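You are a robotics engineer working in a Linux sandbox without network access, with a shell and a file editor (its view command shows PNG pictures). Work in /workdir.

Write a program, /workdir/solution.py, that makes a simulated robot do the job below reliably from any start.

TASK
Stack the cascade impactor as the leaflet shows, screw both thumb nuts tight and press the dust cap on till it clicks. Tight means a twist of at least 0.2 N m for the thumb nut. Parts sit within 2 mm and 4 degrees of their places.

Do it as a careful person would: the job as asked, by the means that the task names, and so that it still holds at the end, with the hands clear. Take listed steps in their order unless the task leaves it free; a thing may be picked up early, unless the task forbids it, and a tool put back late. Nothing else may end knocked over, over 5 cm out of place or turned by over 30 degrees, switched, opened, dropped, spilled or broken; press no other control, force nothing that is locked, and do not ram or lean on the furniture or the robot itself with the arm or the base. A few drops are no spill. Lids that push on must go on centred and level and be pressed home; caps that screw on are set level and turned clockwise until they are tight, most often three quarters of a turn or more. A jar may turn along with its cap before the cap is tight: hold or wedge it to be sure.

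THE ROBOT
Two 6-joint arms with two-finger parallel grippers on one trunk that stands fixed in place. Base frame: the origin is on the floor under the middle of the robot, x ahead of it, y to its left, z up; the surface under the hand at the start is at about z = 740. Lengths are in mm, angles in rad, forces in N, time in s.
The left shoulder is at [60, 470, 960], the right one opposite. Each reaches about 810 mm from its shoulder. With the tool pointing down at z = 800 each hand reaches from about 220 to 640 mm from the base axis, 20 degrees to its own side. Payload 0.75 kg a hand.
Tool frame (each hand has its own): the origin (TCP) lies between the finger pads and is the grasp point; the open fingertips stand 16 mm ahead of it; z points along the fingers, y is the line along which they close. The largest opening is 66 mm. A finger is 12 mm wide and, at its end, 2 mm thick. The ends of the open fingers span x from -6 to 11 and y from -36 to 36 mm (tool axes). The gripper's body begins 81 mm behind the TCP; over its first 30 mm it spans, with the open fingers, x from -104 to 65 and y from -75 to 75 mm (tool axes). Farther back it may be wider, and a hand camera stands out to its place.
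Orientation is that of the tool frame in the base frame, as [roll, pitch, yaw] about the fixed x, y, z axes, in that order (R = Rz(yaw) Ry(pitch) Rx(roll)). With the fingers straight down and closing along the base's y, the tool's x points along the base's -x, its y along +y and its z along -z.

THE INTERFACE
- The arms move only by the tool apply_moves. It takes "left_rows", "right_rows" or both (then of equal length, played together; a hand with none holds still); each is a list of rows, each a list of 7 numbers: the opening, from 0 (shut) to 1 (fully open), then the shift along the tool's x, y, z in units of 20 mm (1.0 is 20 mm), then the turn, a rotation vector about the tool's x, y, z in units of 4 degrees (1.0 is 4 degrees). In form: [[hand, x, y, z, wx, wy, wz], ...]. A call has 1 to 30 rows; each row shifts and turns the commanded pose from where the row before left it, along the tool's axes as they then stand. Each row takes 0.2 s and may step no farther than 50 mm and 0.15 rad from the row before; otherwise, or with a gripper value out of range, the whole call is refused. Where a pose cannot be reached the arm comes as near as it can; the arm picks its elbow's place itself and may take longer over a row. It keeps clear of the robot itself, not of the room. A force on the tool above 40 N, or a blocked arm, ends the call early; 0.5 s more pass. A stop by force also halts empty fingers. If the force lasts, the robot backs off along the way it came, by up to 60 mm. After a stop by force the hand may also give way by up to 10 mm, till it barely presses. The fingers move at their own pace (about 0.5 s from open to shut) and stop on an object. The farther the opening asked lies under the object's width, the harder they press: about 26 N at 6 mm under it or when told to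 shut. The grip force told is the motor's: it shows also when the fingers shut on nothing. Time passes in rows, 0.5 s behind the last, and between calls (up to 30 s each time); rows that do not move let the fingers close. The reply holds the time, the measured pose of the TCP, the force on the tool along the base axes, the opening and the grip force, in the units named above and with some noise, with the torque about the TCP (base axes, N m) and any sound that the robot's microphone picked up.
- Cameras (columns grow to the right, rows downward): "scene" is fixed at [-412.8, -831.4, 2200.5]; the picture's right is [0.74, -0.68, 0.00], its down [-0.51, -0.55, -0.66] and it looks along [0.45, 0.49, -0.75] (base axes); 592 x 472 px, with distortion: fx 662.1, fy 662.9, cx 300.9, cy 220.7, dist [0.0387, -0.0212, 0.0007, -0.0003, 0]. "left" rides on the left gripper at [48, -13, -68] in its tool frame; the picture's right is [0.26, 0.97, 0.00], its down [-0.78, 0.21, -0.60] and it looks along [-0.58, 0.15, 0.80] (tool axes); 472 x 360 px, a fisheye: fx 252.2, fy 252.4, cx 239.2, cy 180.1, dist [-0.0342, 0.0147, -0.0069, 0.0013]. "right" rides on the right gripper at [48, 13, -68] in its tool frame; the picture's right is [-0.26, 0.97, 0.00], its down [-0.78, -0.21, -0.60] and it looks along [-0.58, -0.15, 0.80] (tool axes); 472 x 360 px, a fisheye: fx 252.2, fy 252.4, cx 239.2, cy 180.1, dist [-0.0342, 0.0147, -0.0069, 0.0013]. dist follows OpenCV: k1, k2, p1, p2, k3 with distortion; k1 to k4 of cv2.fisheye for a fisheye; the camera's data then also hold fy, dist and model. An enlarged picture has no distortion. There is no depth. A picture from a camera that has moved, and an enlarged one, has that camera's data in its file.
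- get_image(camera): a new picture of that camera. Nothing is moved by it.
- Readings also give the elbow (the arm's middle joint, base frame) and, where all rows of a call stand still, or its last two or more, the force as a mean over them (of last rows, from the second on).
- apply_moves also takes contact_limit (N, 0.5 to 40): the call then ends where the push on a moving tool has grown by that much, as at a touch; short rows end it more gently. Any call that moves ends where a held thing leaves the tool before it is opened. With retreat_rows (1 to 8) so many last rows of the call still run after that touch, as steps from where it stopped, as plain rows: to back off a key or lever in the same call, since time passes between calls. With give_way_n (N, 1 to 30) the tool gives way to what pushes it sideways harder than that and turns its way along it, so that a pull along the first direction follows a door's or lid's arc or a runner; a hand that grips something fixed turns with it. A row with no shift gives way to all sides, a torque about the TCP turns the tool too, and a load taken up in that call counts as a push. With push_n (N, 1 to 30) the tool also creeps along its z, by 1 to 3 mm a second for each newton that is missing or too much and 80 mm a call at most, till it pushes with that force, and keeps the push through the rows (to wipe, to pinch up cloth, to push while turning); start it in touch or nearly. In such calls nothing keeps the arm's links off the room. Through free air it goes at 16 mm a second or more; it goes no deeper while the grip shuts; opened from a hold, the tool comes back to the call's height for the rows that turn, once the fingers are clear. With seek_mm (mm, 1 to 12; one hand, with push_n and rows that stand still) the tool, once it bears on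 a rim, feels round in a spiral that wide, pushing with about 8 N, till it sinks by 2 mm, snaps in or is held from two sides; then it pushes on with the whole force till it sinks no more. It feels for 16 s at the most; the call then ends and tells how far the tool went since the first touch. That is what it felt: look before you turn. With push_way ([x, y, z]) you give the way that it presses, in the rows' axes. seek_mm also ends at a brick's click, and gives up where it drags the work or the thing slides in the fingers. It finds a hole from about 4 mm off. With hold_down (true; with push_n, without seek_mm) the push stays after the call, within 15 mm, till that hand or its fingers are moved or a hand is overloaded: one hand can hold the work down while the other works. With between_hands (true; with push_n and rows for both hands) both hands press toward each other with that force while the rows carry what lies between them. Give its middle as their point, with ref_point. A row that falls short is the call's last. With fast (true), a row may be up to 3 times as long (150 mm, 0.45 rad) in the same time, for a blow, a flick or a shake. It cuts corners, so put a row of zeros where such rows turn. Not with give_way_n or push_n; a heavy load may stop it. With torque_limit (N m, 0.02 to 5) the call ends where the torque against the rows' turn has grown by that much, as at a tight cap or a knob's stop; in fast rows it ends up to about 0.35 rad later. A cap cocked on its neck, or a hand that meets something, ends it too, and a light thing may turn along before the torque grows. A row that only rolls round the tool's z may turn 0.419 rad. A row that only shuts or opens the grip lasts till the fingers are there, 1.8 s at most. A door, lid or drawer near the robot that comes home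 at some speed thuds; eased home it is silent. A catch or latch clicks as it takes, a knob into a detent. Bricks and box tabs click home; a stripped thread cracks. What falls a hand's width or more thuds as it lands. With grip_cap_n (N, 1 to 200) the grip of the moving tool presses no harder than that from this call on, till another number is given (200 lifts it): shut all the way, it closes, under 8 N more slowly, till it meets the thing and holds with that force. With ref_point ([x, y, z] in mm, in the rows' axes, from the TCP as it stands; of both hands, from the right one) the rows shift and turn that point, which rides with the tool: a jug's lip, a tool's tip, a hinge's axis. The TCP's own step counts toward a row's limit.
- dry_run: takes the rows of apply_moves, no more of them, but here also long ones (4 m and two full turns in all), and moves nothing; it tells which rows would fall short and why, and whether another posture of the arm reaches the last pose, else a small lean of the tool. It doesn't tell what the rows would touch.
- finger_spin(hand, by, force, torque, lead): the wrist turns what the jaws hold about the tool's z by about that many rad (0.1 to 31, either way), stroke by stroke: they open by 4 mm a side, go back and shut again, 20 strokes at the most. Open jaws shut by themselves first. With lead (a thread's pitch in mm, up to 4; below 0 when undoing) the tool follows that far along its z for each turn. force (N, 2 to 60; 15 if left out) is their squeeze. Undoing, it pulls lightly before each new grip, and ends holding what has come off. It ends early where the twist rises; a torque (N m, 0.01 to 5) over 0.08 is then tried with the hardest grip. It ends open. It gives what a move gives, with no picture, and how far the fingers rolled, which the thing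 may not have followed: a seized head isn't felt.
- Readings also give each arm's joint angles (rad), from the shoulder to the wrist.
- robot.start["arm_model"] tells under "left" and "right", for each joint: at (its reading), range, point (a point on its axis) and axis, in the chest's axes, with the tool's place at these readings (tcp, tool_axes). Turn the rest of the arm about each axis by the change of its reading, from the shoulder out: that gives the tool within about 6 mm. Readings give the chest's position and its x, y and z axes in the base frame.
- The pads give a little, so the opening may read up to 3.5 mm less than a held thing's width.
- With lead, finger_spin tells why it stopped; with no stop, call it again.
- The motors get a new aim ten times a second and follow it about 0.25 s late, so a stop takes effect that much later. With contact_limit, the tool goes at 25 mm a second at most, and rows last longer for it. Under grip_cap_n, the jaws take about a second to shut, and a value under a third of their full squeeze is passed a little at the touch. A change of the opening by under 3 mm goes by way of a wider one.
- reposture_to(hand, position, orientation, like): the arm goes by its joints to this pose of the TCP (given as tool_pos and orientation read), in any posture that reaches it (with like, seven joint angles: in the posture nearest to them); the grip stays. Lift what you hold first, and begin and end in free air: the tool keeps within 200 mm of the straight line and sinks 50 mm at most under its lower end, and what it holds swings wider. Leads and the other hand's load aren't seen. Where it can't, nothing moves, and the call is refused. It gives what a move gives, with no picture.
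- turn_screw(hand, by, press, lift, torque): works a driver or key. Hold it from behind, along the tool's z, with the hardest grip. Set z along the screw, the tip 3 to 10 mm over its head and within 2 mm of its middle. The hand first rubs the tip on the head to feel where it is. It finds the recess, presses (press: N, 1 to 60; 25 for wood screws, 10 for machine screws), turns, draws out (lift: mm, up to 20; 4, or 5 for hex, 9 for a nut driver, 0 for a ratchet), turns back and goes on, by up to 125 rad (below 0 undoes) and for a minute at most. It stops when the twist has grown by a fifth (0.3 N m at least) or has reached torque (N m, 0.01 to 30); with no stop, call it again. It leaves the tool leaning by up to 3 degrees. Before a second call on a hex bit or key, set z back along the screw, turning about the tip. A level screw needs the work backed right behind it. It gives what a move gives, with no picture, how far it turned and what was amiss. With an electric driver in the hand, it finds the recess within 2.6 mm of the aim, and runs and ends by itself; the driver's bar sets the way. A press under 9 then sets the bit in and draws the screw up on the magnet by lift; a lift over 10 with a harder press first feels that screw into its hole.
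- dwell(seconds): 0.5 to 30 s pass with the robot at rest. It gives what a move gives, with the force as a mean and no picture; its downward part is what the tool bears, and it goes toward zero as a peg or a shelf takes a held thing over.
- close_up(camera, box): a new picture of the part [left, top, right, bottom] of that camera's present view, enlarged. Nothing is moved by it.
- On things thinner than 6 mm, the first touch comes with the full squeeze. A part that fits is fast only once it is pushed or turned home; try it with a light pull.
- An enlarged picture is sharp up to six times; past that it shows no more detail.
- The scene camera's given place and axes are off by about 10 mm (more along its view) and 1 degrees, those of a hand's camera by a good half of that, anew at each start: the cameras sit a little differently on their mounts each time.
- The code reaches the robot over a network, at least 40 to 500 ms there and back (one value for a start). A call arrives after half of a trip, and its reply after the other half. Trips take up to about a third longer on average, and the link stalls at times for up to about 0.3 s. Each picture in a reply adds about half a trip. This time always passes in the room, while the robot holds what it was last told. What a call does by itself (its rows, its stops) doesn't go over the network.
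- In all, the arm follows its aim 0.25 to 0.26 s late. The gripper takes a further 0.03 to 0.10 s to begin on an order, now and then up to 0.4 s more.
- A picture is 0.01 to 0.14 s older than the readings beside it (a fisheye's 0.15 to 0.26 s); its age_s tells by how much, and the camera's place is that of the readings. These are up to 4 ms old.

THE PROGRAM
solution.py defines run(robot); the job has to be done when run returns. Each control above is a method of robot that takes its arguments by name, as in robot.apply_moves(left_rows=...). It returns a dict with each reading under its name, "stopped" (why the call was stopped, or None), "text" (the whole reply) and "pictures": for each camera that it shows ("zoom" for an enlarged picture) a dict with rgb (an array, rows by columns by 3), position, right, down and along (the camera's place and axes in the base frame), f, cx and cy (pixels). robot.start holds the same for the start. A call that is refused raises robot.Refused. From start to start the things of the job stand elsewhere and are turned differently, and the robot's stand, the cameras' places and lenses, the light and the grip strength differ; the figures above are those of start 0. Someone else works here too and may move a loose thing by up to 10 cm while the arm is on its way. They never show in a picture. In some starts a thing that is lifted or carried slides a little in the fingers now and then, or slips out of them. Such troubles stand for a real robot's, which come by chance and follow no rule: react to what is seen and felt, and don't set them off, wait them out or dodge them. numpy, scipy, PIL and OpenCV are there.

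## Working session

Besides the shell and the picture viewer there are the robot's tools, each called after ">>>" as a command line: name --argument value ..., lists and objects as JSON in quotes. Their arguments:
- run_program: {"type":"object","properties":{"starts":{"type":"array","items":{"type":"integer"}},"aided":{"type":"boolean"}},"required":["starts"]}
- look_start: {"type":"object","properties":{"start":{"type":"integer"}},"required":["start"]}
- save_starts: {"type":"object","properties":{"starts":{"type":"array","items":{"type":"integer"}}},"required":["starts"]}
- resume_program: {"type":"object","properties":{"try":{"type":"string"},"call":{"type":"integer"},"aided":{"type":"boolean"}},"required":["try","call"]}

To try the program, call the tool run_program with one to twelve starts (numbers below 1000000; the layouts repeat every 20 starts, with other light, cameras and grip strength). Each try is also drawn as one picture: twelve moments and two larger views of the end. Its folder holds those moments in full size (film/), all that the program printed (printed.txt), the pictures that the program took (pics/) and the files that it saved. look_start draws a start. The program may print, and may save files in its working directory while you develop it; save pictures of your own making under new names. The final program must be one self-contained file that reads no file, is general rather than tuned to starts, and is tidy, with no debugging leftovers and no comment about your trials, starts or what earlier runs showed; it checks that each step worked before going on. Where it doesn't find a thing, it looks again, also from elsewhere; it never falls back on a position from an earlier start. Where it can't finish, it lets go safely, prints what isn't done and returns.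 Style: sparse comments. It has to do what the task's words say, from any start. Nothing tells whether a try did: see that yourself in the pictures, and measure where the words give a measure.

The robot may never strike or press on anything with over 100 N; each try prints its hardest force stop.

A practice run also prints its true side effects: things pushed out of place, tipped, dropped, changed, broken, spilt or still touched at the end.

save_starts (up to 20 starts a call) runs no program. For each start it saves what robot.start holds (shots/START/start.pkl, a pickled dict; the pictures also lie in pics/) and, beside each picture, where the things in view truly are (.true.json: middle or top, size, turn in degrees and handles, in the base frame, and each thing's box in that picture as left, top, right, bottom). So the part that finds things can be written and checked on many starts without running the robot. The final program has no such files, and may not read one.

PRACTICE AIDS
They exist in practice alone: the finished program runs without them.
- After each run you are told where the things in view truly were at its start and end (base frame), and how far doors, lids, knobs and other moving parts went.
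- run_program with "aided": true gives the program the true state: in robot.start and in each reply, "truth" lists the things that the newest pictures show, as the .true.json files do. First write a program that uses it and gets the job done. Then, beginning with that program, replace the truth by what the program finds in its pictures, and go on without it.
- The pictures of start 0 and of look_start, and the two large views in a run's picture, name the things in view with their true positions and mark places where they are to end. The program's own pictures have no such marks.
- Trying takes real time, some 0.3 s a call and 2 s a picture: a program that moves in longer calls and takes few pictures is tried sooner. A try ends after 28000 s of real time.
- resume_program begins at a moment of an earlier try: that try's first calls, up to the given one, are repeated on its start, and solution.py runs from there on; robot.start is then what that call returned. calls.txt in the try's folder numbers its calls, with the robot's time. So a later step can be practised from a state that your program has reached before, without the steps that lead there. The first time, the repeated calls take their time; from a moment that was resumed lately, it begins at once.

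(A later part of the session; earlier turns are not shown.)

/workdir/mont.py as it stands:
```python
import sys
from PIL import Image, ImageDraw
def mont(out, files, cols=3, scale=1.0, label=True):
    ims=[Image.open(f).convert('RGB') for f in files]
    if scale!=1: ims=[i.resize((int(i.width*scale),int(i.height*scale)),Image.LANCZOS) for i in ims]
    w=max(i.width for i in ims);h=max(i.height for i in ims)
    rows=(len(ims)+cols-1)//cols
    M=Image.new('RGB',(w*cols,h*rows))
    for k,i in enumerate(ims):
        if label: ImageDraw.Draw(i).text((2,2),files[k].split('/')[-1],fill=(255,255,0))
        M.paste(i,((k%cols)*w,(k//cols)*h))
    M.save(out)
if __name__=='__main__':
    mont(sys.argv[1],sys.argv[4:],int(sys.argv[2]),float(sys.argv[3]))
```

>>> run_program --starts '[159,179,199,219,153,173,141,144,146,150,151,158]'

```text
start 159: the program ran to its end; ended at 1782 s after 876 calls; force stops 0; side effects: none; picture: runs/036_start159/film.png
truly, at the start (base frame, mm): impactor base middle [434.0, -11.0, 834.0], turned -86.0 degrees; filter holder middle [503.0, -318.0, 748.0], turned -158.0 degrees; collection plate middle [351.0, -288.0, 748.0], turned -140.0 degrees; jet stage middle [631.0, 298.0, 749.0], turned 56.0 degrees; collection plate middle [385.0, 299.0, 748.0], turned 31.0 degrees; jet stage middle [495.0, -161.0, 749.0], turned 157.0 degrees; collection plate middle [536.0, 311.0, 748.0], turned 71.0 degrees; jet stage middle [480.0, 117.0, 749.0], turned 169.0 degrees; collection plate middle [404.0, 207.0, 748.0], turned -52.0 degrees; jet stage middle [375.0, -145.0, 749.0], turned 96.0 degrees; inlet cone middle [499.0, 223.0, 767.0], turned -144.0 degrees; yoke bar middle [319.0, 18.0, 744.0], turned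 -95.0 degrees; thumb nut middle [303.0, -120.0, 747.0], turned 81.0 degrees; thumb nut middle [291.0, -198.0, 747.0], turned 24.0 degrees; dust cap middle [513.0, 28.0, 748.0], turned 3.0 degrees; leaflet middle [633.0, 20.0, 888.0], turned -90.0 degrees
truly, at the end (base frame, mm): impactor base middle [437.0, -12.0, 834.0], turned -85.0 degrees; filter holder middle [438.0, -12.0, 783.0], turned -106.0 degrees; collection plate middle [437.0, -13.0, 844.0], turned -70.0 degrees; jet stage middle [438.0, -12.0, 806.0], turned -51.0 degrees; collection plate middle [438.0, -12.0, 819.0], turned -30.0 degrees; jet stage middle [437.0, -13.0, 831.0], turned 171.0 degrees; collection plate middle [437.0, -12.0, 869.0], turned 63.0 degrees; jet stage middle [436.0, -13.0, 856.0], turned -178.0 degrees; collection plate middle [438.0, -12.0, 794.0], turned -91.0 degrees; jet stage middle [437.0, -12.0, 881.0], turned 128.0 degrees; inlet cone middle [437.0, -12.0, 913.0], turned -173.0 degrees; yoke bar middle [437.0, -12.0, 913.0], turned -85.0 degrees; thumb nut middle [433.0, 36.0, 925.0], turned 42.0 degrees; thumb nut middle [441.0, -60.0, 925.0], turned 78.0 degrees; dust cap middle [438.0, -12.0, 939.0], turned 20.0 degrees
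The impactor is stacked, both nuts are tight and the cap is on.

start 179: the program ran to its end; ended at 1953 s after 897 calls; force stops 0; side effects: none; picture: runs/036_start179/film.png
truly, at the start (base frame, mm): impactor base middle [434.0, -11.0, 834.0], turned -86.0 degrees; filter holder middle [503.0, -318.0, 748.0], turned -158.0 degrees; collection plate middle [351.0, -288.0, 748.0], turned -140.0 degrees; jet stage middle [631.0, 298.0, 749.0], turned 56.0 degrees; collection plate middle [385.0, 299.0, 748.0], turned 31.0 degrees; jet stage middle [495.0, -161.0, 749.0], turned 157.0 degrees; collection plate middle [536.0, 311.0, 748.0], turned 71.0 degrees; jet stage middle [480.0, 117.0, 749.0], turned 169.0 degrees; collection plate middle [404.0, 207.0, 748.0], turned -52.0 degrees; jet stage middle [375.0, -145.0, 749.0], turned 96.0 degrees; inlet cone middle [499.0, 223.0, 767.0], turned -144.0 degrees; yoke bar middle [319.0, 18.0, 744.0], turned -95.0 degrees; thumb nut middle [303.0, -120.0, 747.0], turned 81.0 degrees; thumb nut middle [291.0, -198.0, 747.0], turned 24.0 degrees; dust cap middle [513.0, 28.0, 748.0], turned 3.0 degrees; leaflet middle [633.0, 20.0, 888.0], turned -90.0 degrees
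truly, at the end (base frame, mm): impactor base middle [453.0, -19.0, 834.0], turned -92.0 degrees; filter holder middle [453.0, -19.0, 783.0], turned -111.0 degrees; collection plate middle [453.0, -19.0, 844.0], turned -78.0 degrees; jet stage middle [454.0, -19.0, 806.0], turned -48.0 degrees; collection plate middle [454.0, -19.0, 819.0], turned -33.0 degrees; jet stage middle [454.0, -19.0, 831.0], turned 164.0 degrees; collection plate middle [453.0, -19.0, 869.0], turned 57.0 degrees; jet stage middle [453.0, -19.0, 856.0], turned 172.0 degrees; collection plate middle [453.0, -19.0, 794.0], turned -94.0 degrees; jet stage middle [452.0, -19.0, 881.0], turned 127.0 degrees; inlet cone middle [452.0, -20.0, 913.0], turned -179.0 degrees; yoke bar middle [453.0, -20.0, 913.0], turned -93.0 degrees; thumb nut middle [455.0, 29.0, 925.0], turned 57.0 degrees; thumb nut middle [451.0, -67.0, 925.0], turned -109.0 degrees; dust cap middle [452.0, -20.0, 938.0], turned 15.0 degrees
Setback: the fingers missed the thumb nut
The impactor is stacked, both nuts are tight and the cap is on.

start 199: the program ran to its end; ended at 1843 s after 911 calls; force stops 0; side effects: none; picture: runs/036_start199/film.png
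truly, at the start (base frame, mm): impactor base middle [434.0, -11.0, 834.0], turned -86.0 degrees; filter holder middle [503.0, -318.0, 748.0], turned -158.0 degrees; collection plate middle [351.0, -288.0, 748.0], turned -140.0 degrees; jet stage middle [631.0, 298.0, 749.0], turned 56.0 degrees; collection plate middle [385.0, 299.0, 748.0], turned 31.0 degrees; jet stage middle [495.0, -161.0, 749.0], turned 157.0 degrees; collection plate middle [536.0, 311.0, 748.0], turned 71.0 degrees; jet stage middle [480.0, 117.0, 749.0], turned 169.0 degrees; collection plate middle [404.0, 207.0, 748.0], turned -52.0 degrees; jet stage middle [375.0, -145.0, 749.0], turned 96.0 degrees; inlet cone middle [499.0, 223.0, 767.0], turned -144.0 degrees; yoke bar middle [319.0, 18.0, 744.0], turned -95.0 degrees; thumb nut middle [303.0, -120.0, 747.0], turned 81.0 degrees; thumb nut middle [291.0, -198.0, 747.0], turned 24.0 degrees; dust cap middle [513.0, 28.0, 748.0], turned 3.0 degrees; leaflet middle [633.0, 20.0, 888.0], turned -90.0 degrees
truly, at the end (base frame, mm): impactor base middle [437.0, -11.0, 834.0], turned -87.0 degrees; filter holder middle [437.0, -11.0, 783.0], turned -100.0 degrees; collection plate middle [436.0, -12.0, 843.0], turned -70.0 degrees; jet stage middle [436.0, -11.0, 806.0], turned -41.0 degrees; collection plate middle [436.0, -11.0, 819.0], turned -31.0 degrees; jet stage middle [436.0, -12.0, 831.0], turned 169.0 degrees; collection plate middle [436.0, -12.0, 868.0], turned 22.0 degrees; jet stage middle [436.0, -12.0, 856.0], turned -173.0 degrees; collection plate middle [437.0, -11.0, 794.0], turned -86.0 degrees; jet stage middle [435.0, -12.0, 881.0], turned 132.0 degrees; inlet cone middle [436.0, -12.0, 913.0], turned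 -177.0 degrees; yoke bar middle [436.0, -12.0, 913.0], turned -87.0 degrees; thumb nut middle [434.0, 37.0, 925.0], turned 68.0 degrees; thumb nut middle [439.0, -59.0, 925.0], turned -78.0 degrees; dust cap middle [436.0, -12.0, 938.0], turned 20.0 degrees; head stand middle [285.0, 770.0, 788.0], turned 0.0 degrees
Setback: left arm: stopped in row 22 (left hand): the held thing left the tool; the commanded pose is now the measured one
The impactor is stacked, both nuts are tight and the cap is on.

start 219: the program ran to its end; ended at 2068 s after 1045 calls; force stops 0; side effects: none; picture: runs/036_start219/film.png
truly, at the start (base frame, mm): impactor base middle [434.0, -11.0, 834.0], turned -86.0 degrees; filter holder middle [503.0, -318.0, 748.0], turned -158.0 degrees; collection plate middle [351.0, -288.0, 748.0], turned -140.0 degrees; jet stage middle [631.0, 298.0, 749.0], turned 56.0 degrees; collection plate middle [385.0, 299.0, 748.0], turned 31.0 degrees; jet stage middle [495.0, -161.0, 749.0], turned 157.0 degrees; collection plate middle [536.0, 311.0, 748.0], turned 71.0 degrees; jet stage middle [480.0, 117.0, 749.0], turned 169.0 degrees; collection plate middle [404.0, 207.0, 748.0], turned -52.0 degrees; jet stage middle [375.0, -145.0, 749.0], turned 96.0 degrees; inlet cone middle [499.0, 223.0, 767.0], turned -144.0 degrees; yoke bar middle [319.0, 18.0, 744.0], turned -95.0 degrees; thumb nut middle [303.0, -120.0, 747.0], turned 81.0 degrees; thumb nut middle [291.0, -198.0, 747.0], turned 24.0 degrees; dust cap middle [513.0, 28.0, 748.0], turned 3.0 degrees; leaflet middle [633.0, 20.0, 888.0], turned -90.0 degrees
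truly, at the end (base frame, mm): impactor base middle [437.0, -11.0, 834.0], turned -85.0 degrees; filter holder middle [437.0, -11.0, 783.0], turned -104.0 degrees; collection plate middle [437.0, -11.0, 844.0], turned -61.0 degrees; jet stage middle [437.0, -11.0, 806.0], turned -40.0 degrees; collection plate middle [438.0, -10.0, 819.0], turned -28.0 degrees; jet stage middle [437.0, -11.0, 831.0], turned 170.0 degrees; collection plate middle [436.0, -11.0, 869.0], turned 44.0 degrees; jet stage middle [436.0, -11.0, 856.0], turned -174.0 degrees; collection plate middle [438.0, -11.0, 794.0], turned -92.0 degrees; jet stage middle [436.0, -10.0, 881.0], turned 129.0 degrees; inlet cone middle [436.0, -10.0, 913.0], turned -164.0 degrees; yoke bar middle [436.0, -10.0, 913.0], turned -85.0 degrees; thumb nut middle [433.0, 37.0, 925.0], turned 84.0 degrees; thumb nut middle [441.0, -59.0, 925.0], turned -76.0 degrees; dust cap middle [436.0, -10.0, 938.0], turned -43.0 degrees
Setback: the fingers missed the collection plate
The impactor is stacked, both nuts are tight and the cap is on.

start 153: the program ran to its end; ended at 2206 s after 944 calls; force stops 0; side effects: none; picture: runs/036_start153/film.png
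truly, at the start (base frame, mm): impactor base middle [410.0, 20.0, 834.0], turned -90.0 degrees; filter holder middle [447.0, -222.0, 748.0], turned 15.0 degrees; collection plate middle [335.0, -272.0, 748.0], turned 35.0 degrees; jet stage middle [529.0, 314.0, 749.0], turned -139.0 degrees; collection plate middle [418.0, 238.0, 748.0], turned -135.0 degrees; jet stage middle [285.0, -121.0, 749.0], turned 81.0 degrees; collection plate middle [391.0, 157.0, 748.0], turned 6.0 degrees; jet stage middle [282.0, 240.0, 749.0], turned 23.0 degrees; collection plate middle [369.0, 333.0, 748.0], turned -74.0 degrees; jet stage middle [440.0, -105.0, 749.0], turned 164.0 degrees; inlet cone middle [462.0, 154.0, 767.0], turned -99.0 degrees; yoke bar middle [292.0, 11.0, 744.0], turned -59.0 degrees; thumb nut middle [488.0, -11.0, 747.0], turned -38.0 degrees; thumb nut middle [380.0, -134.0, 747.0], turned 88.0 degrees; dust cap middle [313.0, -346.0, 748.0], turned -77.0 degrees; leaflet middle [583.0, 20.0, 888.0], turned -90.0 degrees
truly, at the end (base frame, mm): impactor base middle [416.0, 33.0, 834.0], turned -93.0 degrees; filter holder middle [416.0, 33.0, 783.0], turned 33.0 degrees; collection plate middle [415.0, 34.0, 844.0], turned 98.0 degrees; jet stage middle [416.0, 34.0, 806.0], turned -169.0 degrees; collection plate middle [415.0, 34.0, 819.0], turned -175.0 degrees; jet stage middle [415.0, 34.0, 831.0], turned 160.0 degrees; collection plate middle [416.0, 33.0, 794.0], turned -26.0 degrees; jet stage middle [415.0, 34.0, 856.0], turned -62.0 degrees; collection plate middle [415.0, 34.0, 869.0], turned -123.0 degrees; jet stage middle [415.0, 34.0, 881.0], turned 159.0 degrees; inlet cone middle [416.0, 34.0, 913.0], turned -104.0 degrees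; yoke bar middle [416.0, 33.0, 913.0], turned -93.0 degrees; thumb nut middle [414.0, -15.0, 925.0], turned -54.0 degrees; thumb nut middle [419.0, 81.0, 925.0], turned 75.0 degrees; dust cap middle [416.0, 34.0, 938.0], turned 20.0 degrees
Setback: the base is not where it was pushed
The impactor is stacked, both nuts are tight and the cap is on.

start 173: the program ran to its end; ended at 2307 s after 1064 calls; force stops 0; side effects: none; picture: runs/036_start173/film.png
truly, at the start (base frame, mm): impactor base middle [410.0, 20.0, 834.0], turned -90.0 degrees; filter holder middle [447.0, -222.0, 748.0], turned 15.0 degrees; collection plate middle [335.0, -272.0, 748.0], turned 35.0 degrees; jet stage middle [529.0, 314.0, 749.0], turned -139.0 degrees; collection plate middle [418.0, 238.0, 748.0], turned -135.0 degrees; jet stage middle [285.0, -121.0, 749.0], turned 81.0 degrees; collection plate middle [391.0, 157.0, 748.0], turned 6.0 degrees; jet stage middle [282.0, 240.0, 749.0], turned 23.0 degrees; collection plate middle [369.0, 333.0, 748.0], turned -74.0 degrees; jet stage middle [440.0, -105.0, 749.0], turned 164.0 degrees; inlet cone middle [462.0, 154.0, 767.0], turned -99.0 degrees; yoke bar middle [292.0, 11.0, 744.0], turned -59.0 degrees; thumb nut middle [488.0, -11.0, 747.0], turned -38.0 degrees; thumb nut middle [380.0, -134.0, 747.0], turned 88.0 degrees; dust cap middle [313.0, -346.0, 748.0], turned -77.0 degrees; leaflet middle [583.0, 20.0, 888.0], turned -90.0 degrees
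truly, at the end (base frame, mm): impactor base middle [424.0, 27.0, 834.0], turned -95.0 degrees; filter holder middle [424.0, 26.0, 783.0], turned 30.0 degrees; collection plate middle [424.0, 26.0, 794.0], turned 112.0 degrees; jet stage middle [423.0, 26.0, 806.0], turned -170.0 degrees; collection plate middle [423.0, 27.0, 844.0], turned 179.0 degrees; jet stage middle [423.0, 27.0, 831.0], turned 158.0 degrees; collection plate middle [423.0, 26.0, 819.0], turned -10.0 degrees; jet stage middle [423.0, 27.0, 856.0], turned -63.0 degrees; collection plate middle [423.0, 27.0, 869.0], turned -131.0 degrees; jet stage middle [422.0, 27.0, 881.0], turned 154.0 degrees; inlet cone middle [423.0, 26.0, 913.0], turned -103.0 degrees; yoke bar middle [423.0, 27.0, 913.0], turned -95.0 degrees; thumb nut middle [420.0, -21.0, 925.0], turned 15.0 degrees; thumb nut middle [427.0, 74.0, 925.0], turned 87.0 degrees; dust cap middle [423.0, 26.0, 938.0], turned 26.0 degrees
Setback: left arm: stopped in row 10 (left hand): the held thing left the tool; the commanded pose is now the measured one
Setback: left arm: stopped in row 9 (left hand): the held thing left the tool; the commanded pose is now the measured one
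Setback: the base is not where it was
Setback: the base is not where it was pushed
The impactor is stacked, both nuts are tight and the cap is on.

start 141: the program ran to its end; ended at 1743 s after 848 calls; force stops 0; side effects: none; picture: runs/036_start141/film.png
truly, at the start (base frame, mm): impactor base middle [396.0, -98.0, 834.0], turned -11.0 degrees; filter holder middle [250.0, -470.0, 748.0], turned 11.0 degrees; collection plate middle [432.0, -286.0, 748.0], turned 88.0 degrees; jet stage middle [480.0, 32.0, 749.0], turned 177.0 degrees; collection plate middle [264.0, 7.0, 748.0], turned 65.0 degrees; jet stage middle [413.0, -213.0, 749.0], turned 15.0 degrees; collection plate middle [267.0, 216.0, 748.0], turned 90.0 degrees; jet stage middle [443.0, 203.0, 749.0], turned -60.0 degrees; collection plate middle [400.0, 29.0, 748.0], turned 110.0 degrees; jet stage middle [538.0, -387.0, 749.0], turned -119.0 degrees; inlet cone middle [405.0, 124.0, 767.0], turned -95.0 degrees; yoke bar middle [259.0, -122.0, 744.0], turned 94.0 degrees; thumb nut middle [307.0, -221.0, 747.0], turned -169.0 degrees; thumb nut middle [299.0, -318.0, 747.0], turned -39.0 degrees; dust cap middle [467.0, -345.0, 748.0], turned -145.0 degrees; leaflet middle [583.0, -80.0, 888.0], turned -90.0 degrees
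truly, at the end (base frame, mm): impactor base middle [398.0, -103.0, 834.0], turned -12.0 degrees; filter holder middle [398.0, -103.0, 783.0], turned -21.0 degrees; collection plate middle [398.0, -103.0, 844.0], turned 68.0 degrees; jet stage middle [397.0, -103.0, 806.0], turned -145.0 degrees; collection plate middle [397.0, -103.0, 794.0], turned 92.0 degrees; jet stage middle [397.0, -103.0, 831.0], turned 12.0 degrees; collection plate middle [397.0, -102.0, 819.0], turned 149.0 degrees; jet stage middle [398.0, -103.0, 856.0], turned -73.0 degrees; collection plate middle [398.0, -103.0, 869.0], turned 90.0 degrees; jet stage middle [398.0, -104.0, 881.0], turned -91.0 degrees; inlet cone middle [398.0, -104.0, 913.0], turned -106.0 degrees; yoke bar middle [398.0, -103.0, 913.0], turned -12.0 degrees; thumb nut middle [351.0, -93.0, 925.0], turned 169.0 degrees; thumb nut middle [444.0, -113.0, 925.0], turned -62.0 degrees; dust cap middle [398.0, -104.0, 938.0], turned -109.0 degrees
The impactor is stacked, both nuts are tight and the cap is on.

start 144: the program ran to its end; ended at 2372 s after 1159 calls; force stops 0; side effects: none; picture: runs/036_start144/film.png
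truly, at the start (base frame, mm): impactor base middle [507.0, -69.0, 834.0], turned -89.0 degrees; filter holder middle [563.0, -396.0, 748.0], turned 64.0 degrees; collection plate middle [400.0, -458.0, 748.0], turned 67.0 degrees; jet stage middle [448.0, 158.0, 749.0], turned 168.0 degrees; collection plate middle [550.0, 165.0, 748.0], turned 79.0 degrees; jet stage middle [397.0, -143.0, 749.0], turned 53.0 degrees; collection plate middle [622.0, 214.0, 748.0], turned 3.0 degrees; jet stage middle [448.0, 278.0, 749.0], turned 117.0 degrees; collection plate middle [523.0, 90.0, 748.0], turned 89.0 degrees; jet stage middle [573.0, -190.0, 749.0], turned -92.0 degrees; inlet cone middle [441.0, 76.0, 767.0], turned 80.0 degrees; yoke bar middle [362.0, 15.0, 744.0], turned 69.0 degrees; thumb nut middle [525.0, -275.0, 747.0], turned 60.0 degrees; thumb nut middle [513.0, -197.0, 747.0], turned 28.0 degrees; dust cap middle [426.0, -325.0, 748.0], turned 31.0 degrees; leaflet middle [683.0, -80.0, 888.0], turned -90.0 degrees
truly, at the end (base frame, mm): impactor base middle [500.0, -65.0, 834.0], turned -83.0 degrees; filter holder middle [500.0, -66.0, 783.0], turned 111.0 degrees; collection plate middle [500.0, -66.0, 794.0], turned 143.0 degrees; jet stage middle [500.0, -66.0, 806.0], turned 124.0 degrees; collection plate middle [499.0, -66.0, 843.0], turned 71.0 degrees; jet stage middle [499.0, -66.0, 831.0], turned 79.0 degrees; collection plate middle [499.0, -65.0, 868.0], turned -15.0 degrees; jet stage middle [499.0, -66.0, 856.0], turned 52.0 degrees; collection plate middle [499.0, -66.0, 819.0], turned 37.0 degrees; jet stage middle [499.0, -65.0, 881.0], turned -100.0 degrees; inlet cone middle [499.0, -65.0, 913.0], turned 68.0 degrees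; yoke bar middle [499.0, -65.0, 913.0], turned 96.0 degrees; thumb nut middle [494.0, -18.0, 925.0], turned 68.0 degrees; thumb nut middle [505.0, -113.0, 925.0], turned -2.0 degrees; dust cap middle [499.0, -65.0, 938.0], turned 104.0 degrees; impinger head middle [306.0, 670.0, 803.0], turned -90.0 degrees
Setback: the base is not where it was
Setback: the base is not where it was
The impactor is stacked, both nuts are tight and the cap is on.

start 146: the program ran to its end; ended at 2979 s after 1291 calls; force stops 0; side effects: none; picture: runs/036_start146/film.png
truly, at the start (base frame, mm): impactor base middle [506.0, 61.0, 834.0], turned 169.0 degrees; filter holder middle [459.0, -369.0, 748.0], turned 17.0 degrees; collection plate middle [495.0, -170.0, 748.0], turned 101.0 degrees; jet stage middle [680.0, 280.0, 749.0], turned 151.0 degrees; collection plate middle [568.0, 311.0, 748.0], turned 113.0 degrees; jet stage middle [363.0, -210.0, 749.0], turned 31.0 degrees; collection plate middle [381.0, 124.0, 748.0], turned -76.0 degrees; jet stage middle [502.0, 224.0, 749.0], turned -63.0 degrees; collection plate middle [378.0, 230.0, 748.0], turned 175.0 degrees; jet stage middle [360.0, -380.0, 749.0], turned 11.0 degrees; inlet cone middle [424.0, 310.0, 767.0], turned -102.0 degrees; yoke bar middle [391.0, 15.0, 744.0], turned -88.0 degrees; thumb nut middle [489.0, -280.0, 747.0], turned -106.0 degrees; thumb nut middle [587.0, -351.0, 747.0], turned -54.0 degrees; dust cap middle [578.0, -119.0, 748.0], turned 103.0 degrees; leaflet middle [683.0, -13.0, 888.0], turned -91.0 degrees
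truly, at the end (base frame, mm): impactor base middle [505.0, 63.0, 834.0], turned 171.0 degrees; filter holder middle [505.0, 62.0, 783.0], turned -17.0 degrees; collection plate middle [504.0, 62.0, 844.0], turned 110.0 degrees; jet stage middle [504.0, 62.0, 806.0], turned 85.0 degrees; collection plate middle [504.0, 62.0, 794.0], turned 103.0 degrees; jet stage middle [504.0, 62.0, 831.0], turned -23.0 degrees; collection plate middle [504.0, 62.0, 819.0], turned -48.0 degrees; jet stage middle [504.0, 62.0, 856.0], turned -50.0 degrees; collection plate middle [505.0, 62.0, 869.0], turned -176.0 degrees; jet stage middle [504.0, 63.0, 881.0], turned -32.0 degrees; inlet cone middle [504.0, 63.0, 913.0], turned -121.0 degrees; yoke bar middle [505.0, 62.0, 913.0], turned -9.0 degrees; thumb nut middle [552.0, 55.0, 925.0], turned -60.0 degrees; thumb nut middle [457.0, 70.0, 925.0], turned -5.0 degrees; dust cap middle [504.0, 63.0, 938.0], turned 136.0 degrees
Setback: left arm: stopped in row 16 (left hand): the held thing left the tool; the commanded pose is now the measured one
Setback: right arm: stopped in row 10 (right hand): the held thing left the tool; the commanded pose is now the measured one
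Setback: the red stage is not where it was
Setback: the dust cap does not click
The impactor is stacked, both nuts are tight and the cap is on.

start 150: the program ran to its end; ended at 1996 s after 1008 calls; force stops 0; side effects: none; picture: runs/036_start150/film.png
truly, at the start (base frame, mm): impactor base middle [460.0, -80.0, 834.0], turned -90.0 degrees; filter holder middle [320.0, -382.0, 748.0], turned 110.0 degrees; collection plate middle [504.0, -200.0, 748.0], turned 161.0 degrees; jet stage middle [614.0, 262.0, 749.0], turned -31.0 degrees; collection plate middle [441.0, 154.0, 748.0], turned -95.0 degrees; jet stage middle [332.0, -223.0, 749.0], turned -9.0 degrees; collection plate middle [504.0, 64.0, 748.0], turned -144.0 degrees; jet stage middle [312.0, 193.0, 749.0], turned 169.0 degrees; collection plate middle [451.0, 255.0, 748.0], turned -118.0 degrees; jet stage middle [493.0, -349.0, 749.0], turned -115.0 degrees; inlet cone middle [569.0, 144.0, 767.0], turned 89.0 degrees; yoke bar middle [326.0, -2.0, 744.0], turned 133.0 degrees; thumb nut middle [359.0, -302.0, 747.0], turned 76.0 degrees; thumb nut middle [343.0, -125.0, 747.0], turned 70.0 degrees; dust cap middle [429.0, -409.0, 748.0], turned 132.0 degrees; leaflet middle [624.0, -134.0, 888.0], turned -92.0 degrees
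truly, at the end (base frame, mm): impactor base middle [451.0, -77.0, 834.0], turned -85.0 degrees; filter holder middle [452.0, -77.0, 783.0], turned -177.0 degrees; collection plate middle [451.0, -77.0, 869.0], turned 157.0 degrees; jet stage middle [452.0, -77.0, 806.0], turned -57.0 degrees; collection plate middle [452.0, -77.0, 794.0], turned -140.0 degrees; jet stage middle [452.0, -77.0, 831.0], turned 52.0 degrees; collection plate middle [452.0, -77.0, 819.0], turned -147.0 degrees; jet stage middle [451.0, -77.0, 856.0], turned 90.0 degrees; collection plate middle [452.0, -77.0, 844.0], turned -179.0 degrees; jet stage middle [451.0, -77.0, 881.0], turned -72.0 degrees; inlet cone middle [451.0, -77.0, 913.0], turned 72.0 degrees; yoke bar middle [451.0, -77.0, 913.0], turned 95.0 degrees; thumb nut middle [456.0, -125.0, 925.0], turned 43.0 degrees; thumb nut middle [447.0, -30.0, 925.0], turned -42.0 degrees; dust cap middle [451.0, -77.0, 938.0], turned -127.0 degrees; impinger head middle [314.0, 670.0, 803.0], turned 90.0 degrees
The impactor is stacked, both nuts are tight and the cap is on.

start 151: the program ran to its end; ended at 553 s after 260 calls; force stops 0; side effects: none; picture: runs/036_start151/film.png
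truly, at the start (base frame, mm): impactor base middle [393.0, -24.0, 834.0], turned -71.0 degrees; filter holder middle [420.0, -346.0, 748.0], turned 27.0 degrees; collection plate middle [461.0, -164.0, 748.0], turned 71.0 degrees; jet stage middle [281.0, 342.0, 749.0], turned 134.0 degrees; collection plate middle [314.0, 229.0, 748.0], turned 177.0 degrees; jet stage middle [302.0, -179.0, 749.0], turned -111.0 degrees; collection plate middle [275.0, 140.0, 748.0], turned 116.0 degrees; jet stage middle [580.0, 258.0, 749.0], turned 139.0 degrees; collection plate middle [371.0, 123.0, 748.0], turned 112.0 degrees; jet stage middle [521.0, -281.0, 749.0], turned -92.0 degrees; inlet cone middle [467.0, 134.0, 767.0], turned -87.0 degrees; yoke bar middle [263.0, 24.0, 744.0], turned 84.0 degrees; thumb nut middle [592.0, -300.0, 747.0], turned 115.0 degrees; thumb nut middle [425.0, -238.0, 747.0], turned 24.0 degrees; dust cap middle [257.0, -332.0, 748.0], turned 165.0 degrees; leaflet middle [583.0, -30.0, 888.0], turned -90.0 degrees
truly, at the end (base frame, mm): impactor base middle [393.0, -24.0, 834.0], turned -71.0 degrees; filter holder middle [420.0, -346.0, 748.0], turned 27.0 degrees; collection plate middle [461.0, -164.0, 748.0], turned 71.0 degrees; jet stage middle [281.0, 342.0, 749.0], turned 134.0 degrees; collection plate middle [314.0, 229.0, 748.0], turned 177.0 degrees; jet stage middle [302.0, -179.0, 749.0], turned -111.0 degrees; collection plate middle [275.0, 140.0, 748.0], turned 116.0 degrees; jet stage middle [580.0, 258.0, 749.0], turned 139.0 degrees; collection plate middle [371.0, 123.0, 748.0], turned 112.0 degrees; jet stage middle [521.0, -281.0, 749.0], turned -92.0 degrees; inlet cone middle [467.0, 134.0, 767.0],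 turned -87.0 degrees; yoke bar middle [263.0, 24.0, 744.0], turned 84.0 degrees; thumb nut middle [592.0, -300.0, 747.0], turned 115.0 degrees; thumb nut middle [425.0, -238.0, 747.0], turned 24.0 degrees; dust cap middle [257.0, -332.0, 748.0], turned 165.0 degrees; impinger head middle [322.0, 720.0, 803.0], turned -90.0 degrees
Setback: the base is not in sight
Setback: the base is not in sight
Setback: the base is not in sight
Setback: the base is not in sight
Setback: the base is not in sight
Setback: the base is not in sight
Setback: the base is not in sight
Not done: install the filter holder, install the collection plate, install the blue stage, install the collection plate, install the green stage, install the collection plate, install the yellow stage, install the collection plate, install the red stage, install the inlet cone, install the yoke bar, install the thumb nut, install the thumb nut, tighten the thumb nut, tighten the thumb nut, install the dust cap.

start 158: the program ran to its end; ended at 2575 s after 1258 calls; force stops 0; side effects: none; picture: runs/036_start158/film.png
truly, at the start (base frame, mm): impactor base middle [517.0, 1.0, 834.0], turned -88.0 degrees; filter holder middle [451.0, -358.0, 748.0], turned 164.0 degrees; collection plate middle [529.0, -340.0, 748.0], turned -18.0 degrees; jet stage middle [538.0, 128.0, 749.0], turned -36.0 degrees; collection plate middle [540.0, 393.0, 748.0], turned -98.0 degrees; jet stage middle [473.0, -122.0, 749.0], turned -44.0 degrees; collection plate middle [371.0, 168.0, 748.0], turned 81.0 degrees; jet stage middle [358.0, 309.0, 749.0], turned 90.0 degrees; collection plate middle [452.0, 215.0, 748.0], turned 15.0 degrees; jet stage middle [563.0, -191.0, 749.0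], turned 58.0 degrees; inlet cone middle [579.0, 309.0, 767.0], turned -175.0 degrees; yoke bar middle [394.0, 48.0, 744.0], turned -111.0 degrees; thumb nut middle [361.0, -152.0, 747.0], turned 155.0 degrees; thumb nut middle [340.0, -285.0, 747.0], turned 158.0 degrees; dust cap middle [454.0, -198.0, 748.0], turned -89.0 degrees; leaflet middle [683.0, 20.0, 888.0], turned -90.0 degrees
truly, at the end (base frame, mm): impactor base middle [521.0, 1.0, 834.0], turned -93.0 degrees; filter holder middle [521.0, 1.0, 783.0], turned -138.0 degrees; collection plate middle [521.0, 1.0, 819.0], turned 22.0 degrees; jet stage middle [521.0, 1.0, 806.0], turned -47.0 degrees; collection plate middle [522.0, 0.0, 844.0], turned -145.0 degrees; jet stage middle [522.0, 1.0, 831.0], turned -46.0 degrees; collection plate middle [521.0, 0.0, 869.0], turned 24.0 degrees; jet stage middle [521.0, 0.0, 856.0], turned 19.0 degrees; collection plate middle [521.0, 1.0, 794.0], turned -17.0 degrees; jet stage middle [520.0, 0.0, 881.0], turned 74.0 degrees; inlet cone middle [520.0, 1.0, 913.0], turned 140.0 degrees; yoke bar middle [521.0, 1.0, 913.0], turned -93.0 degrees; thumb nut middle [523.0, 49.0, 925.0], turned 146.0 degrees; thumb nut middle [519.0, -47.0, 925.0], turned 175.0 degrees; dust cap middle [520.0, 1.0, 938.0], turned -41.0 degrees
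Setback: the collection plate is not where it was
Setback: left arm cannot reach [522.  54. 972.]
Setback: the dust cap does not click
The impactor is stacked, both nuts are tight and the cap is on.
```

```bash
cd /workdir; P=runs/036_start151/pics; python mont.py tmp/a.png 4 0.7 $(ls $P/*.png | sort | sed -n 4,15p); sed -n 505,592p solution.py; sed -n 760,998p solution.py
```

```text
GRID_X, GRID_Y = np.arange(150, 780, CELL), np.arange(-640, 640, CELL)
GRID = np.stack(np.meshgrid(GRID_X, GRID_Y, indexing='ij'), -1)
# Hue range (degrees) and saturation range in log colour ratios, balanced on the mat.
HUES = {'mat': (185, 255, 0.09, 0.25), 'green': (202, 240, 0.25, 9), 'teal': (160, 200, 0.2, 9),
        'blue': (100, 155, 0.25, 9), 'purple': (40, 90, 0.2, 9), 'red': (340, 380, 0.28, 9),
        'orange': (300, 335, 0.4, 9), 'yellow': (255, 300, 0.23, 9), 'beige': (272, 320, 0.09, 0.23)}


class Plan:
    """A picture laid flat on the table, with each cell sorted by colour."""

    def __init__(self, view, height=12.0):
        uv = view.pixel(np.dstack([GRID, np.full(GRID.shape[:2], TABLE + height)]))
        eye = view.pose[:3, 3]
        self.seen = view.shows(uv) & (sample(view.uncovered, uv) > 0)
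        self.seen &= np.linalg.norm(GRID - eye[:2], axis=-1) < 1.5 * (eye[2] - TABLE)
        tone = np.log(sample(view.smooth, uv) + 6)
        tint, light = tone[..., ::2] - tone[..., 1:2], tone.max(-1)
        mat_tint, mat_light = np.array([-0.17, -0.12]), 5.0
        for width in (0.11, 0.06, 0.04):
            like = self.seen & (np.linalg.norm(tint - mat_tint, axis=-1) < width)
            if like.sum() > 200:
                mat_tint, mat_light = np.median(tint[like], 0), np.median(light[like])
        tint = tint - mat_tint - [0.125, 0.105]
        hue, vivid = np.degrees(np.arctan2(tint[..., 1], tint[..., 0])), np.linalg.norm(tint, axis=-1)
        self.colour = {name: self.seen & ((hue - a) % 360 < b - a) & (vivid > low) & (vivid <= high)
                       for name, (a, b, low, high) in HUES.items()}
        dark = light < mat_light - 0.7
        self.colour['black'] = self.seen & dark & (vivid < 0.2)
        self.colour['grey'] = self.seen & ~dark & (vivid < 0.09)

    def spots(self, zones):
        """Places where every zone (colours, inner and outer radius, share wanted) is met, best first."""
        masks = [np.any([self.colour[c] for c in zone[0].split()], 0) for zone in zones]
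        reach = int(zones[0][2] / CELL) * 2 + 1
        score = 1.0 * (cv2.blur(masks[0] * 1.0, (reach, reach)) > 0.1)
        for mask, (_, inner, outer, share) in zip(masks, zones):
            k = np.arange(60)
            radii = np.sqrt(np.linspace(inner**2, outer**2, len(k))) / CELL
            i, j = np.nonzero(score)
            probes = (np.clip(i[:, None] + np.round(radii * np.cos(2.4 * k)).astype(int), 0, len(GRID_X) - 1),
                      np.clip(j[:, None] + np.round(radii * np.sin(2.4 * k)).astype(int), 0, len(GRID_Y) - 1))
            seen = self.seen[probes].mean(1)
            found = mask[probes].mean(1) / (seen + 0.05)
            score[i, j] *= np.where((found > share) & (seen > 0.55), found, 0)
        score = cv2.GaussianBlur(score, (0, 0), 1.5)
        out = []
        while score.max() > 0.005 and len(out) < 6:
            out.append(GRID[np.unravel_index(score.argmax(), score.shape)])
            score[np.linalg.norm(GRID - out[-1], axis=-1) < 30] = 0
        return out

    def bars(self):
        """Middles and directions of long teal patches."""
        count, labels = cv2.connectedComponents(self.colour['teal'].astype(np.uint8))
        out = []
        for k in np.flatnonzero(np.bincount(labels.ravel(), minlength=count) * CELL**2 > 1500):
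            if k:
                middle, size, angle = cv2.minAreaRect(GRID[labels == k].astype(np.float32))
                if 105 < max(size) < 150 and min(size) < 45:
                    out.append((np.array(middle), np.radians(angle + 90 * (size[1] > size[0]))))
        return out


def bare_patches(plans, template, yaws):
    """Poses at which a template fits the parts of the mat that all pictures show hidden, best first."""
    mat = sum(p.colour['mat'] * 1.0 for p in plans) / np.clip(sum(p.seen * 1.0 for p in plans), 1, 3)
    mat = np.minimum(mat, 1).astype(np.float32)
    x, y = np.mgrid[-65:66, -145:146] * CELL
    kernels = [template(x * np.cos(yaw) + y * np.sin(yaw), y * np.cos(yaw) - x * np.sin(yaw)) for yaw in yaws]
    scores = np.array([cv2.filter2D(mat, -1, k.astype(np.float32), borderType=cv2.BORDER_CONSTANT) for k in kernels])
    while True:
        k, i, j = np.unravel_index(scores.argmax(), scores.shape)
        yield frame(rot_z(yaws[k]), (*GRID[i, j], TABLE))
        scores[:, np.linalg.norm(GRID - GRID[i, j], axis=-1) < 60] = -np.inf


def leaflet_template(x, y):
    under = (x > 0) & (x < 80) & (np.abs(y) < LEAFLET_HALF_WIDTH)
    around = (x > -25) & (x < 80) & (np.abs(y) < LEAFLET_HALF_WIDTH + 70)
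    return around - 2.0 * under


def slab_template(x, y):
    outside = beyond(np.abs(x) - SLAB.half[0], np.abs(y) - SLAB.half[1])
    return (outside < 14) - 1.7 * (outside < 0)



    def enter(self, view):
        """Lets the left-over error fade with the way travelled since this arm's last picture."""
        side = view.side
        keep = np.exp(-np.linalg.norm(view.q - self.last_q.get(side, view.q + 9)) / 0.7)
        k = np.arange(len(self.x))[self.arm_slot[side]][LEFT_OVER]
        self.x[k] *= keep
        self.P[k] *= keep
        self.P[:, k] *= keep
        self.P[k, k] += (1.06 - keep**2) * ARM_ERRORS[LEFT_OVER] ** 2
        self.last_q[side] = view.q
        e = self.x[self.arm_slot[side]]
        T = self.tool(side, view.q)
        view.sway = np.stack([difference(self.tool(side, view.q, e + d), T) / d.sum()
                              for d in np.diag(ARM_ERRORS / 100)], 1)
        view.pose = T @ self.mount[side]

    def sensitivity(self, view, thing):
        """How the thing's seeming pose in this picture depends on the state."""
        lever = self.pose(thing)[:3, 3] - (view.pose @ inv(self.mount[view.side]))[:3, 3]
        A = np.zeros((6, len(self.x)))
        A[:, self.arm_slot[view.side]] = -np.r_[view.sway[:3] + np.cross(view.sway[3:].T, lever).T, view.sway[3:]]
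        A[[0, 1, 5], thing.slot] = np.eye(3)
        return A

    def block(self, view, thing, solids):
        """Tells the picture what may stand between its camera and these solids of a thing."""
        eye, goal = view.pose[:3, 3], self.pose(thing)[:3, 3]
        line = np.linspace(eye, goal, 15)
        rest = [s for s in thing.solids if s not in solids]
        view.blockers = view.carried + [(rest, inv(view.pose) @ self.pose(thing))] * bool(rest)
        for other in self.on_table():
            T = self.pose(other)
            low = line[line[:, 2] < TABLE + other.kind.height + 5]
            if other is not thing and np.linalg.norm(T[:2, 3] - eye[:2]) < np.linalg.norm((goal - eye)[:2]) + 30 and \
                    np.linalg.norm(low[:, :2] - T[:2, 3], axis=1).min() < other.kind.radius + thing.kind.radius:
                view.blockers.append((other.solids, inv(view.pose) @ T))

    def measure(self, view, thing, start=None, solids=None):
        """Fits a thing, or some of its solids, where it is expected or at `start`."""
        T, solids = self.pose(thing), solids or thing.solids
        self.block(view, thing, solids)
        A = self.sensitivity(view, thing)
        slack = A @ self.P @ A.T + spread(0.4, 0.004) + ASKEW * thing.fallen
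        far = np.linalg.norm(T[:3, 3] - view.pose[:3, 3])
        if start is None:
            doubt = np.sqrt(np.linalg.eigvalsh(slack[:3, :3])[-1])
            start = T
            if doubt * view.f[0] / far > 0.8 and thing is not self.base:
                start = view.search(solids, T, int(np.clip(3 * doubt * view.f[0] / far, 3, 16)))[1]
        widths = (4, 3, 2, 1.5, 1, 1) if thing is self.base else (2.5, 1.5, 1, 1)
        return view.fit(solids, start, 2 * slack, T, widths)

    def absorb(self, view, thing, fit, floor=spread(0.15, 0.01)):
        """Takes a fit into the filter, unless it is poor or contradicts what is known."""
        if fit.match < 0.4 or (fit.points < 45 if thing is self.base else fit.shown < 0.5):
            return False
        A, floor = self.sensitivity(view, thing), floor + ASKEW * thing.fallen
        sight = fit.pose[:3, 3] - view.pose[:3, 3]
        pixel_area = sight @ sight / view.f[0] ** 2
        floor[:3, :3] += pixel_area * (np.outer(sight, sight) * (0.35 / thing.kind.radius) ** 2 + 0.2**2 * np.eye(3))
        temper = np.linalg.inv(np.eye(6) + fit.information @ floor)
        H = temper @ fit.information
        b = H @ difference(fit.pose, self.pose(thing)) + temper @ fit.slope
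        C = A @ self.P @ A.T
        S = np.linalg.inv(np.eye(6) + H @ C)
        if (S @ b) @ (C + floor) @ (S @ b) > 40:
            return False
        gain = self.P @ A.T @ S
        self.x += gain @ b
        self.P -= gain @ H @ A @ self.P
        self.P = (self.P + self.P.T) / 2
        view.pose = self.camera(view)
        return True

    def confirm(self, view, thing):
        fit = self.measure(view, thing)
        if thing is not self.base:
            return self.absorb(view, thing, fit)
        # The parts on the base have play, so each group of them is fitted by itself.
        seen = inv(view.pose) @ fit.pose
        return any([self.absorb(view, thing, self.measure(view, thing, view.pose @ seen, solids), floor)
                    for solids, floor in ((self.rings, PLAY), (self.yoke, PLAY), (self.rigid, RIGID)) if solids])

    def candidates(self, view, plan, thing, slabs=()):
        """Fits of such a thing wherever the picture shows one standing on the table, best first."""
        view.blockers, is_base, fits = view.carried, thing is self.base, []
        if is_base:
            guesses = [[T @ frame(rot_z(turn)) for turn in (-0.04, 0, 0.04)] for T in slabs]
        elif thing.name == 'yoke bar':
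            guesses = [[frame(rot_z(yaw), (*p, TABLE))] for p, yaw in plan.bars()]
        else:
            guesses = [[frame(None, (*p, TABLE))] for p in plan.spots(thing.kind.zones)]
        for group in guesses:
            outline = thing.solids[:2]
            reach = int(8 * view.f[0] / np.linalg.norm(group[0][:3, 3] - view.pose[:3, 3]))
            T = max((view.search(outline, T, reach, (0.96, 1.0, 1.04)) for T in group), key=lambda found: found[0])[1]
            fit = view.fit(outline, T, spread(8.0, (0.02, 0.02, 0.1)))
            if is_base:
                fit = view.fit(thing.solids, fit.pose, spread(8.0, (0.02, 0.02, 0.1)), widths=(4, 3, 2, 1.5, 1, 1))
            if fit.match > 0.42 and fit.shown > 0.6:
                fits.append(fit)
        return sorted(fits, key=lambda fit: -fit.match)

    def anchor(self, view):
        """Ties a picture to the parts that are alone in their colour."""
        self.enter(view)
        plan, to_camera = Plan(view), inv(view.pose)
        found = [(thing, self.candidates(view, plan, thing)) for thing in self.things if thing.name in LANDMARKS]
        for thing, fits in sorted((f for f in found if f[1]), key=lambda f: -f[1][0].match):
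            T = view.pose @ to_camera @ fits[0].pose
            was_known = thing.known
            if not was_known:
                self.put(thing, T, 30.0)
            thing.known = self.absorb(view, thing, self.measure(view, thing, T)) or was_known

    def locate(self, views, things):
        """Puts each thing where most of these pictures show one of its kind that is not yet accounted for."""
        for view in views:
            view.pose = self.camera(view)
        plans = self.plans = [Plan(view) for view in views]
        sightings = {}
        yaws = self.x[self.base.slot][2] + np.radians(np.arange(-90, 90, 3))
        slabs = list(itertools.islice(bare_patches(plans, slab_template, yaws), 3))
        for thing in things:
            thing.known = False
        for thing in things:
            if thing.name not in sightings:
                sightings[thing.name] = [grounded(fit, view) for view, plan in zip(views, plans)
                                         for fit in self.candidates(view, plan, thing, slabs)]
            fits = [f for f in sightings[thing.name] if self.room(thing, f.pose[:3, 3] + 7 * UP) > 5]
            groups = [[g for g in fits if np.linalg.norm(g.pose[:2, 3] - f.pose[:2, 3]) < 12] for f in fits]
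            if groups:
                best = max(groups, key=lambda group: sum(f.match**3 for f in group))
                self.put(thing, max(best, key=lambda f: f.match**6 * f.information[0, 0]).pose, 5.0)

    def traces(self, thing):
        """Points where a fallen part may be: where it was located, and where the last tour showed its colours."""
        colours = ' '.join(zone[0] for zone in thing.kind.zones if zone[0] != 'mat').split()
        votes = sum(p.colour[c] * 1.0 for p in self.plans for c in colours) / sum(p.seen + 0.2 for p in self.plans)
        size = thing.kind.radius / CELL
        score = cv2.GaussianBlur(votes**2, (0, 0), 0.6 * size) - 1.5 * cv2.GaussianBlur(votes**2, (0, 0), 1.6 * size)
        points = [self.pose(thing)[:3, 3] + 15 * UP] * bool(thing.known)
        for _ in range(12):
            peak = np.r_[GRID[np.unravel_index(score.argmax(), score.shape)], TABLE + 15]
            score[np.linalg.norm(GRID - peak[:2], axis=-1) < thing.kind.radius + 10] = -np.inf
            others = [self.pose(t)[:3, 3] for t in self.on_table()]
            points += [peak] * all(np.linalg.norm((peak - other)[:2]) > 12 for other in others)
        return points[:3]

    def examine(self, views, thing, point):
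        """Finds from close pictures how a part lies near a point; tells whether it is there."""
        thing.lay(0.0)
        self.put(thing, frame(None, point), 5.0)
        solids = [Placed(thing.solids, frame(None, -thing.waist))]
        for view in views:
            view.pose = self.camera(view)
            self.block(view, thing, thing.solids)
        point = search_jointly(views, solids, thing.turns(), point, 22)[0][:3, 3]
        fits = [fit_jointly(views, solids, T) for T in search_jointly(views, solids, thing.turns(), point, 11)[:16]]
        match, T = max(fits, key=lambda fit: fit[0])
        thing.known = match > 0.5 and self.room(thing, apply(T, solids[0].fixed)).max() > 4
        if thing.known:
            ahead = unit((T[:3, 0] * np.copysign(1, -T[2, 0]) if thing.name == 'yoke bar' else T[:3, 2]) * [1, 1, 0])
            tip, floor = np.arctan2(ahead @ T[:3, 2], T[2, 2]), apply(T, solids[0].fixed)[:, 2].min() - TABLE
            level = np.sin(tip) < 0.04 + 1.5 / thing.kind.radius
            thing.lay(np.pi * (tip > 1) if level else tip, floor * (floor > 4))
            self.put(thing, frame(rot_z(np.arctan2(ahead[1], ahead[0])), T[:3, 3]), 2.0)
            thing.doubtful = False
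        return thing.known

    def survey(self, views):
        for view in views:
            self.anchor(view)
        self.locate(views, self.things)
        self.leaflet = next(bare_patches(self.plans, leaflet_template, np.radians(np.arange(-10, 11, 2))))
        self.loosen()
        for view in views:
            self.update(view)

    def review(self, views):
        """Finds anew the base and what these pictures do not show standing in its place."""
        for thing in self.things:
            self.unsettle(thing, 1.0)
            if thing.fallen or thing.doubtful:
                thing.lay(0.0)
                thing.known, thing.doubtful = False, True
        base_known, self.base.known = self.base.known, False
        seen = [thing for view in views for thing in self.update(view)]
        lost = [thing for thing in self.things if thing.loose and seen.count(thing) < 2]
        self.locate(views, lost)
        found = []
        for view, thing in itertools.product(views, lost):
            thing.known = thing.known or thing in seen or (thing is self.base and base_known)
            if thing.known:
                self.enter(view)
                found += [thing] * self.confirm(view, thing)

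    def update(self, view, first=()):
        """Refines the state on the nearest things in a picture; gives those that it shows where expected."""
        self.enter(view)
        far = {t: np.linalg.norm(self.pose(t)[:3, 3] - view.pose[:3, 3]) for t in self.on_table()}
        near = sorted((t for t in far if far[t] < 460 and not t.doubtful), key=lambda t: (t not in first, far[t]))
        return [t for t in near if self.confirm(view, t)]

    def find_mount(self, views):
        """Where the camera truly sits on the hand, from the open fingers: they stay dark in all these pictures."""
        nominal, fingers, slack = camera_mount(views[0].side), [Fingers(views[0].gap)], spread(5.0, 0.006)
        brightest = np.max([view.rgb for view in views], (0, 3))
        level = cv2.threshold(brightest, 0, 255, cv2.THRESH_OTSU)[0]
        outline = EdgeView(dict(views[0].pic, rgb=np.dstack(3 * [np.clip(brightest, 0.6 * level, 1.3 * level)])))
        for view in (outline, *views):
            view.pose = nominal
        fits = []
        for scale in np.arange(0.8, 1.25, 0.04):
            T = outline.search(fingers, np.eye(4), 60, [scale])[1]
            T = outline.search(fingers, T, 12, np.linspace(0.96, 1.04, 5))[1]
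            fits.append(outline.fit(fingers, T, slack, np.eye(4), (8, 6, 4, 3, 2, 1.5, 1, 1)))
        rough = max(fits, key=lambda f: f.match).pose
        fits = [view.fit([Fingers(view.gap)], rough, slack, np.eye(4), (1.5, 1, 1)) for view in views]
        best = max(f.match for f in fits)
        shift = np.median([difference(f.pose, np.eye(4)) for f in fits if f.match >= 0.9 * best], 0)
        self.mount[views[0].side] = inv(nudge(np.eye(4), shift)) @ nominal

    def mask_fingers(self, view):
        to_camera, gap = inv(self.mount[view.side]), view.gap
        view.blockers = view.carried = [([SolidFingers(gap)], to_camera)]
        covered = np.zeros((view.h, view.w), np.uint8)
        for side in (-1, 1):
            rings = Fingers(gap).sections(side)
            rings = np.concatenate([rings, (rings + rings[:, [1, 3, 0, 2]]) / 2], 1)
            for pair in zip(rings, rings[1:]):
                uv = view.project(apply(to_camera, np.vstack(pair)))
                cv2.fillConvexPoly(covered, cv2.convexHull(np.clip(uv, -3000, 3000).astype(np.int32)), 1)
        view.uncovered = 1 - cv2.dilate(covered, np.ones((7, 7), np.uint8))


# Arm control
```

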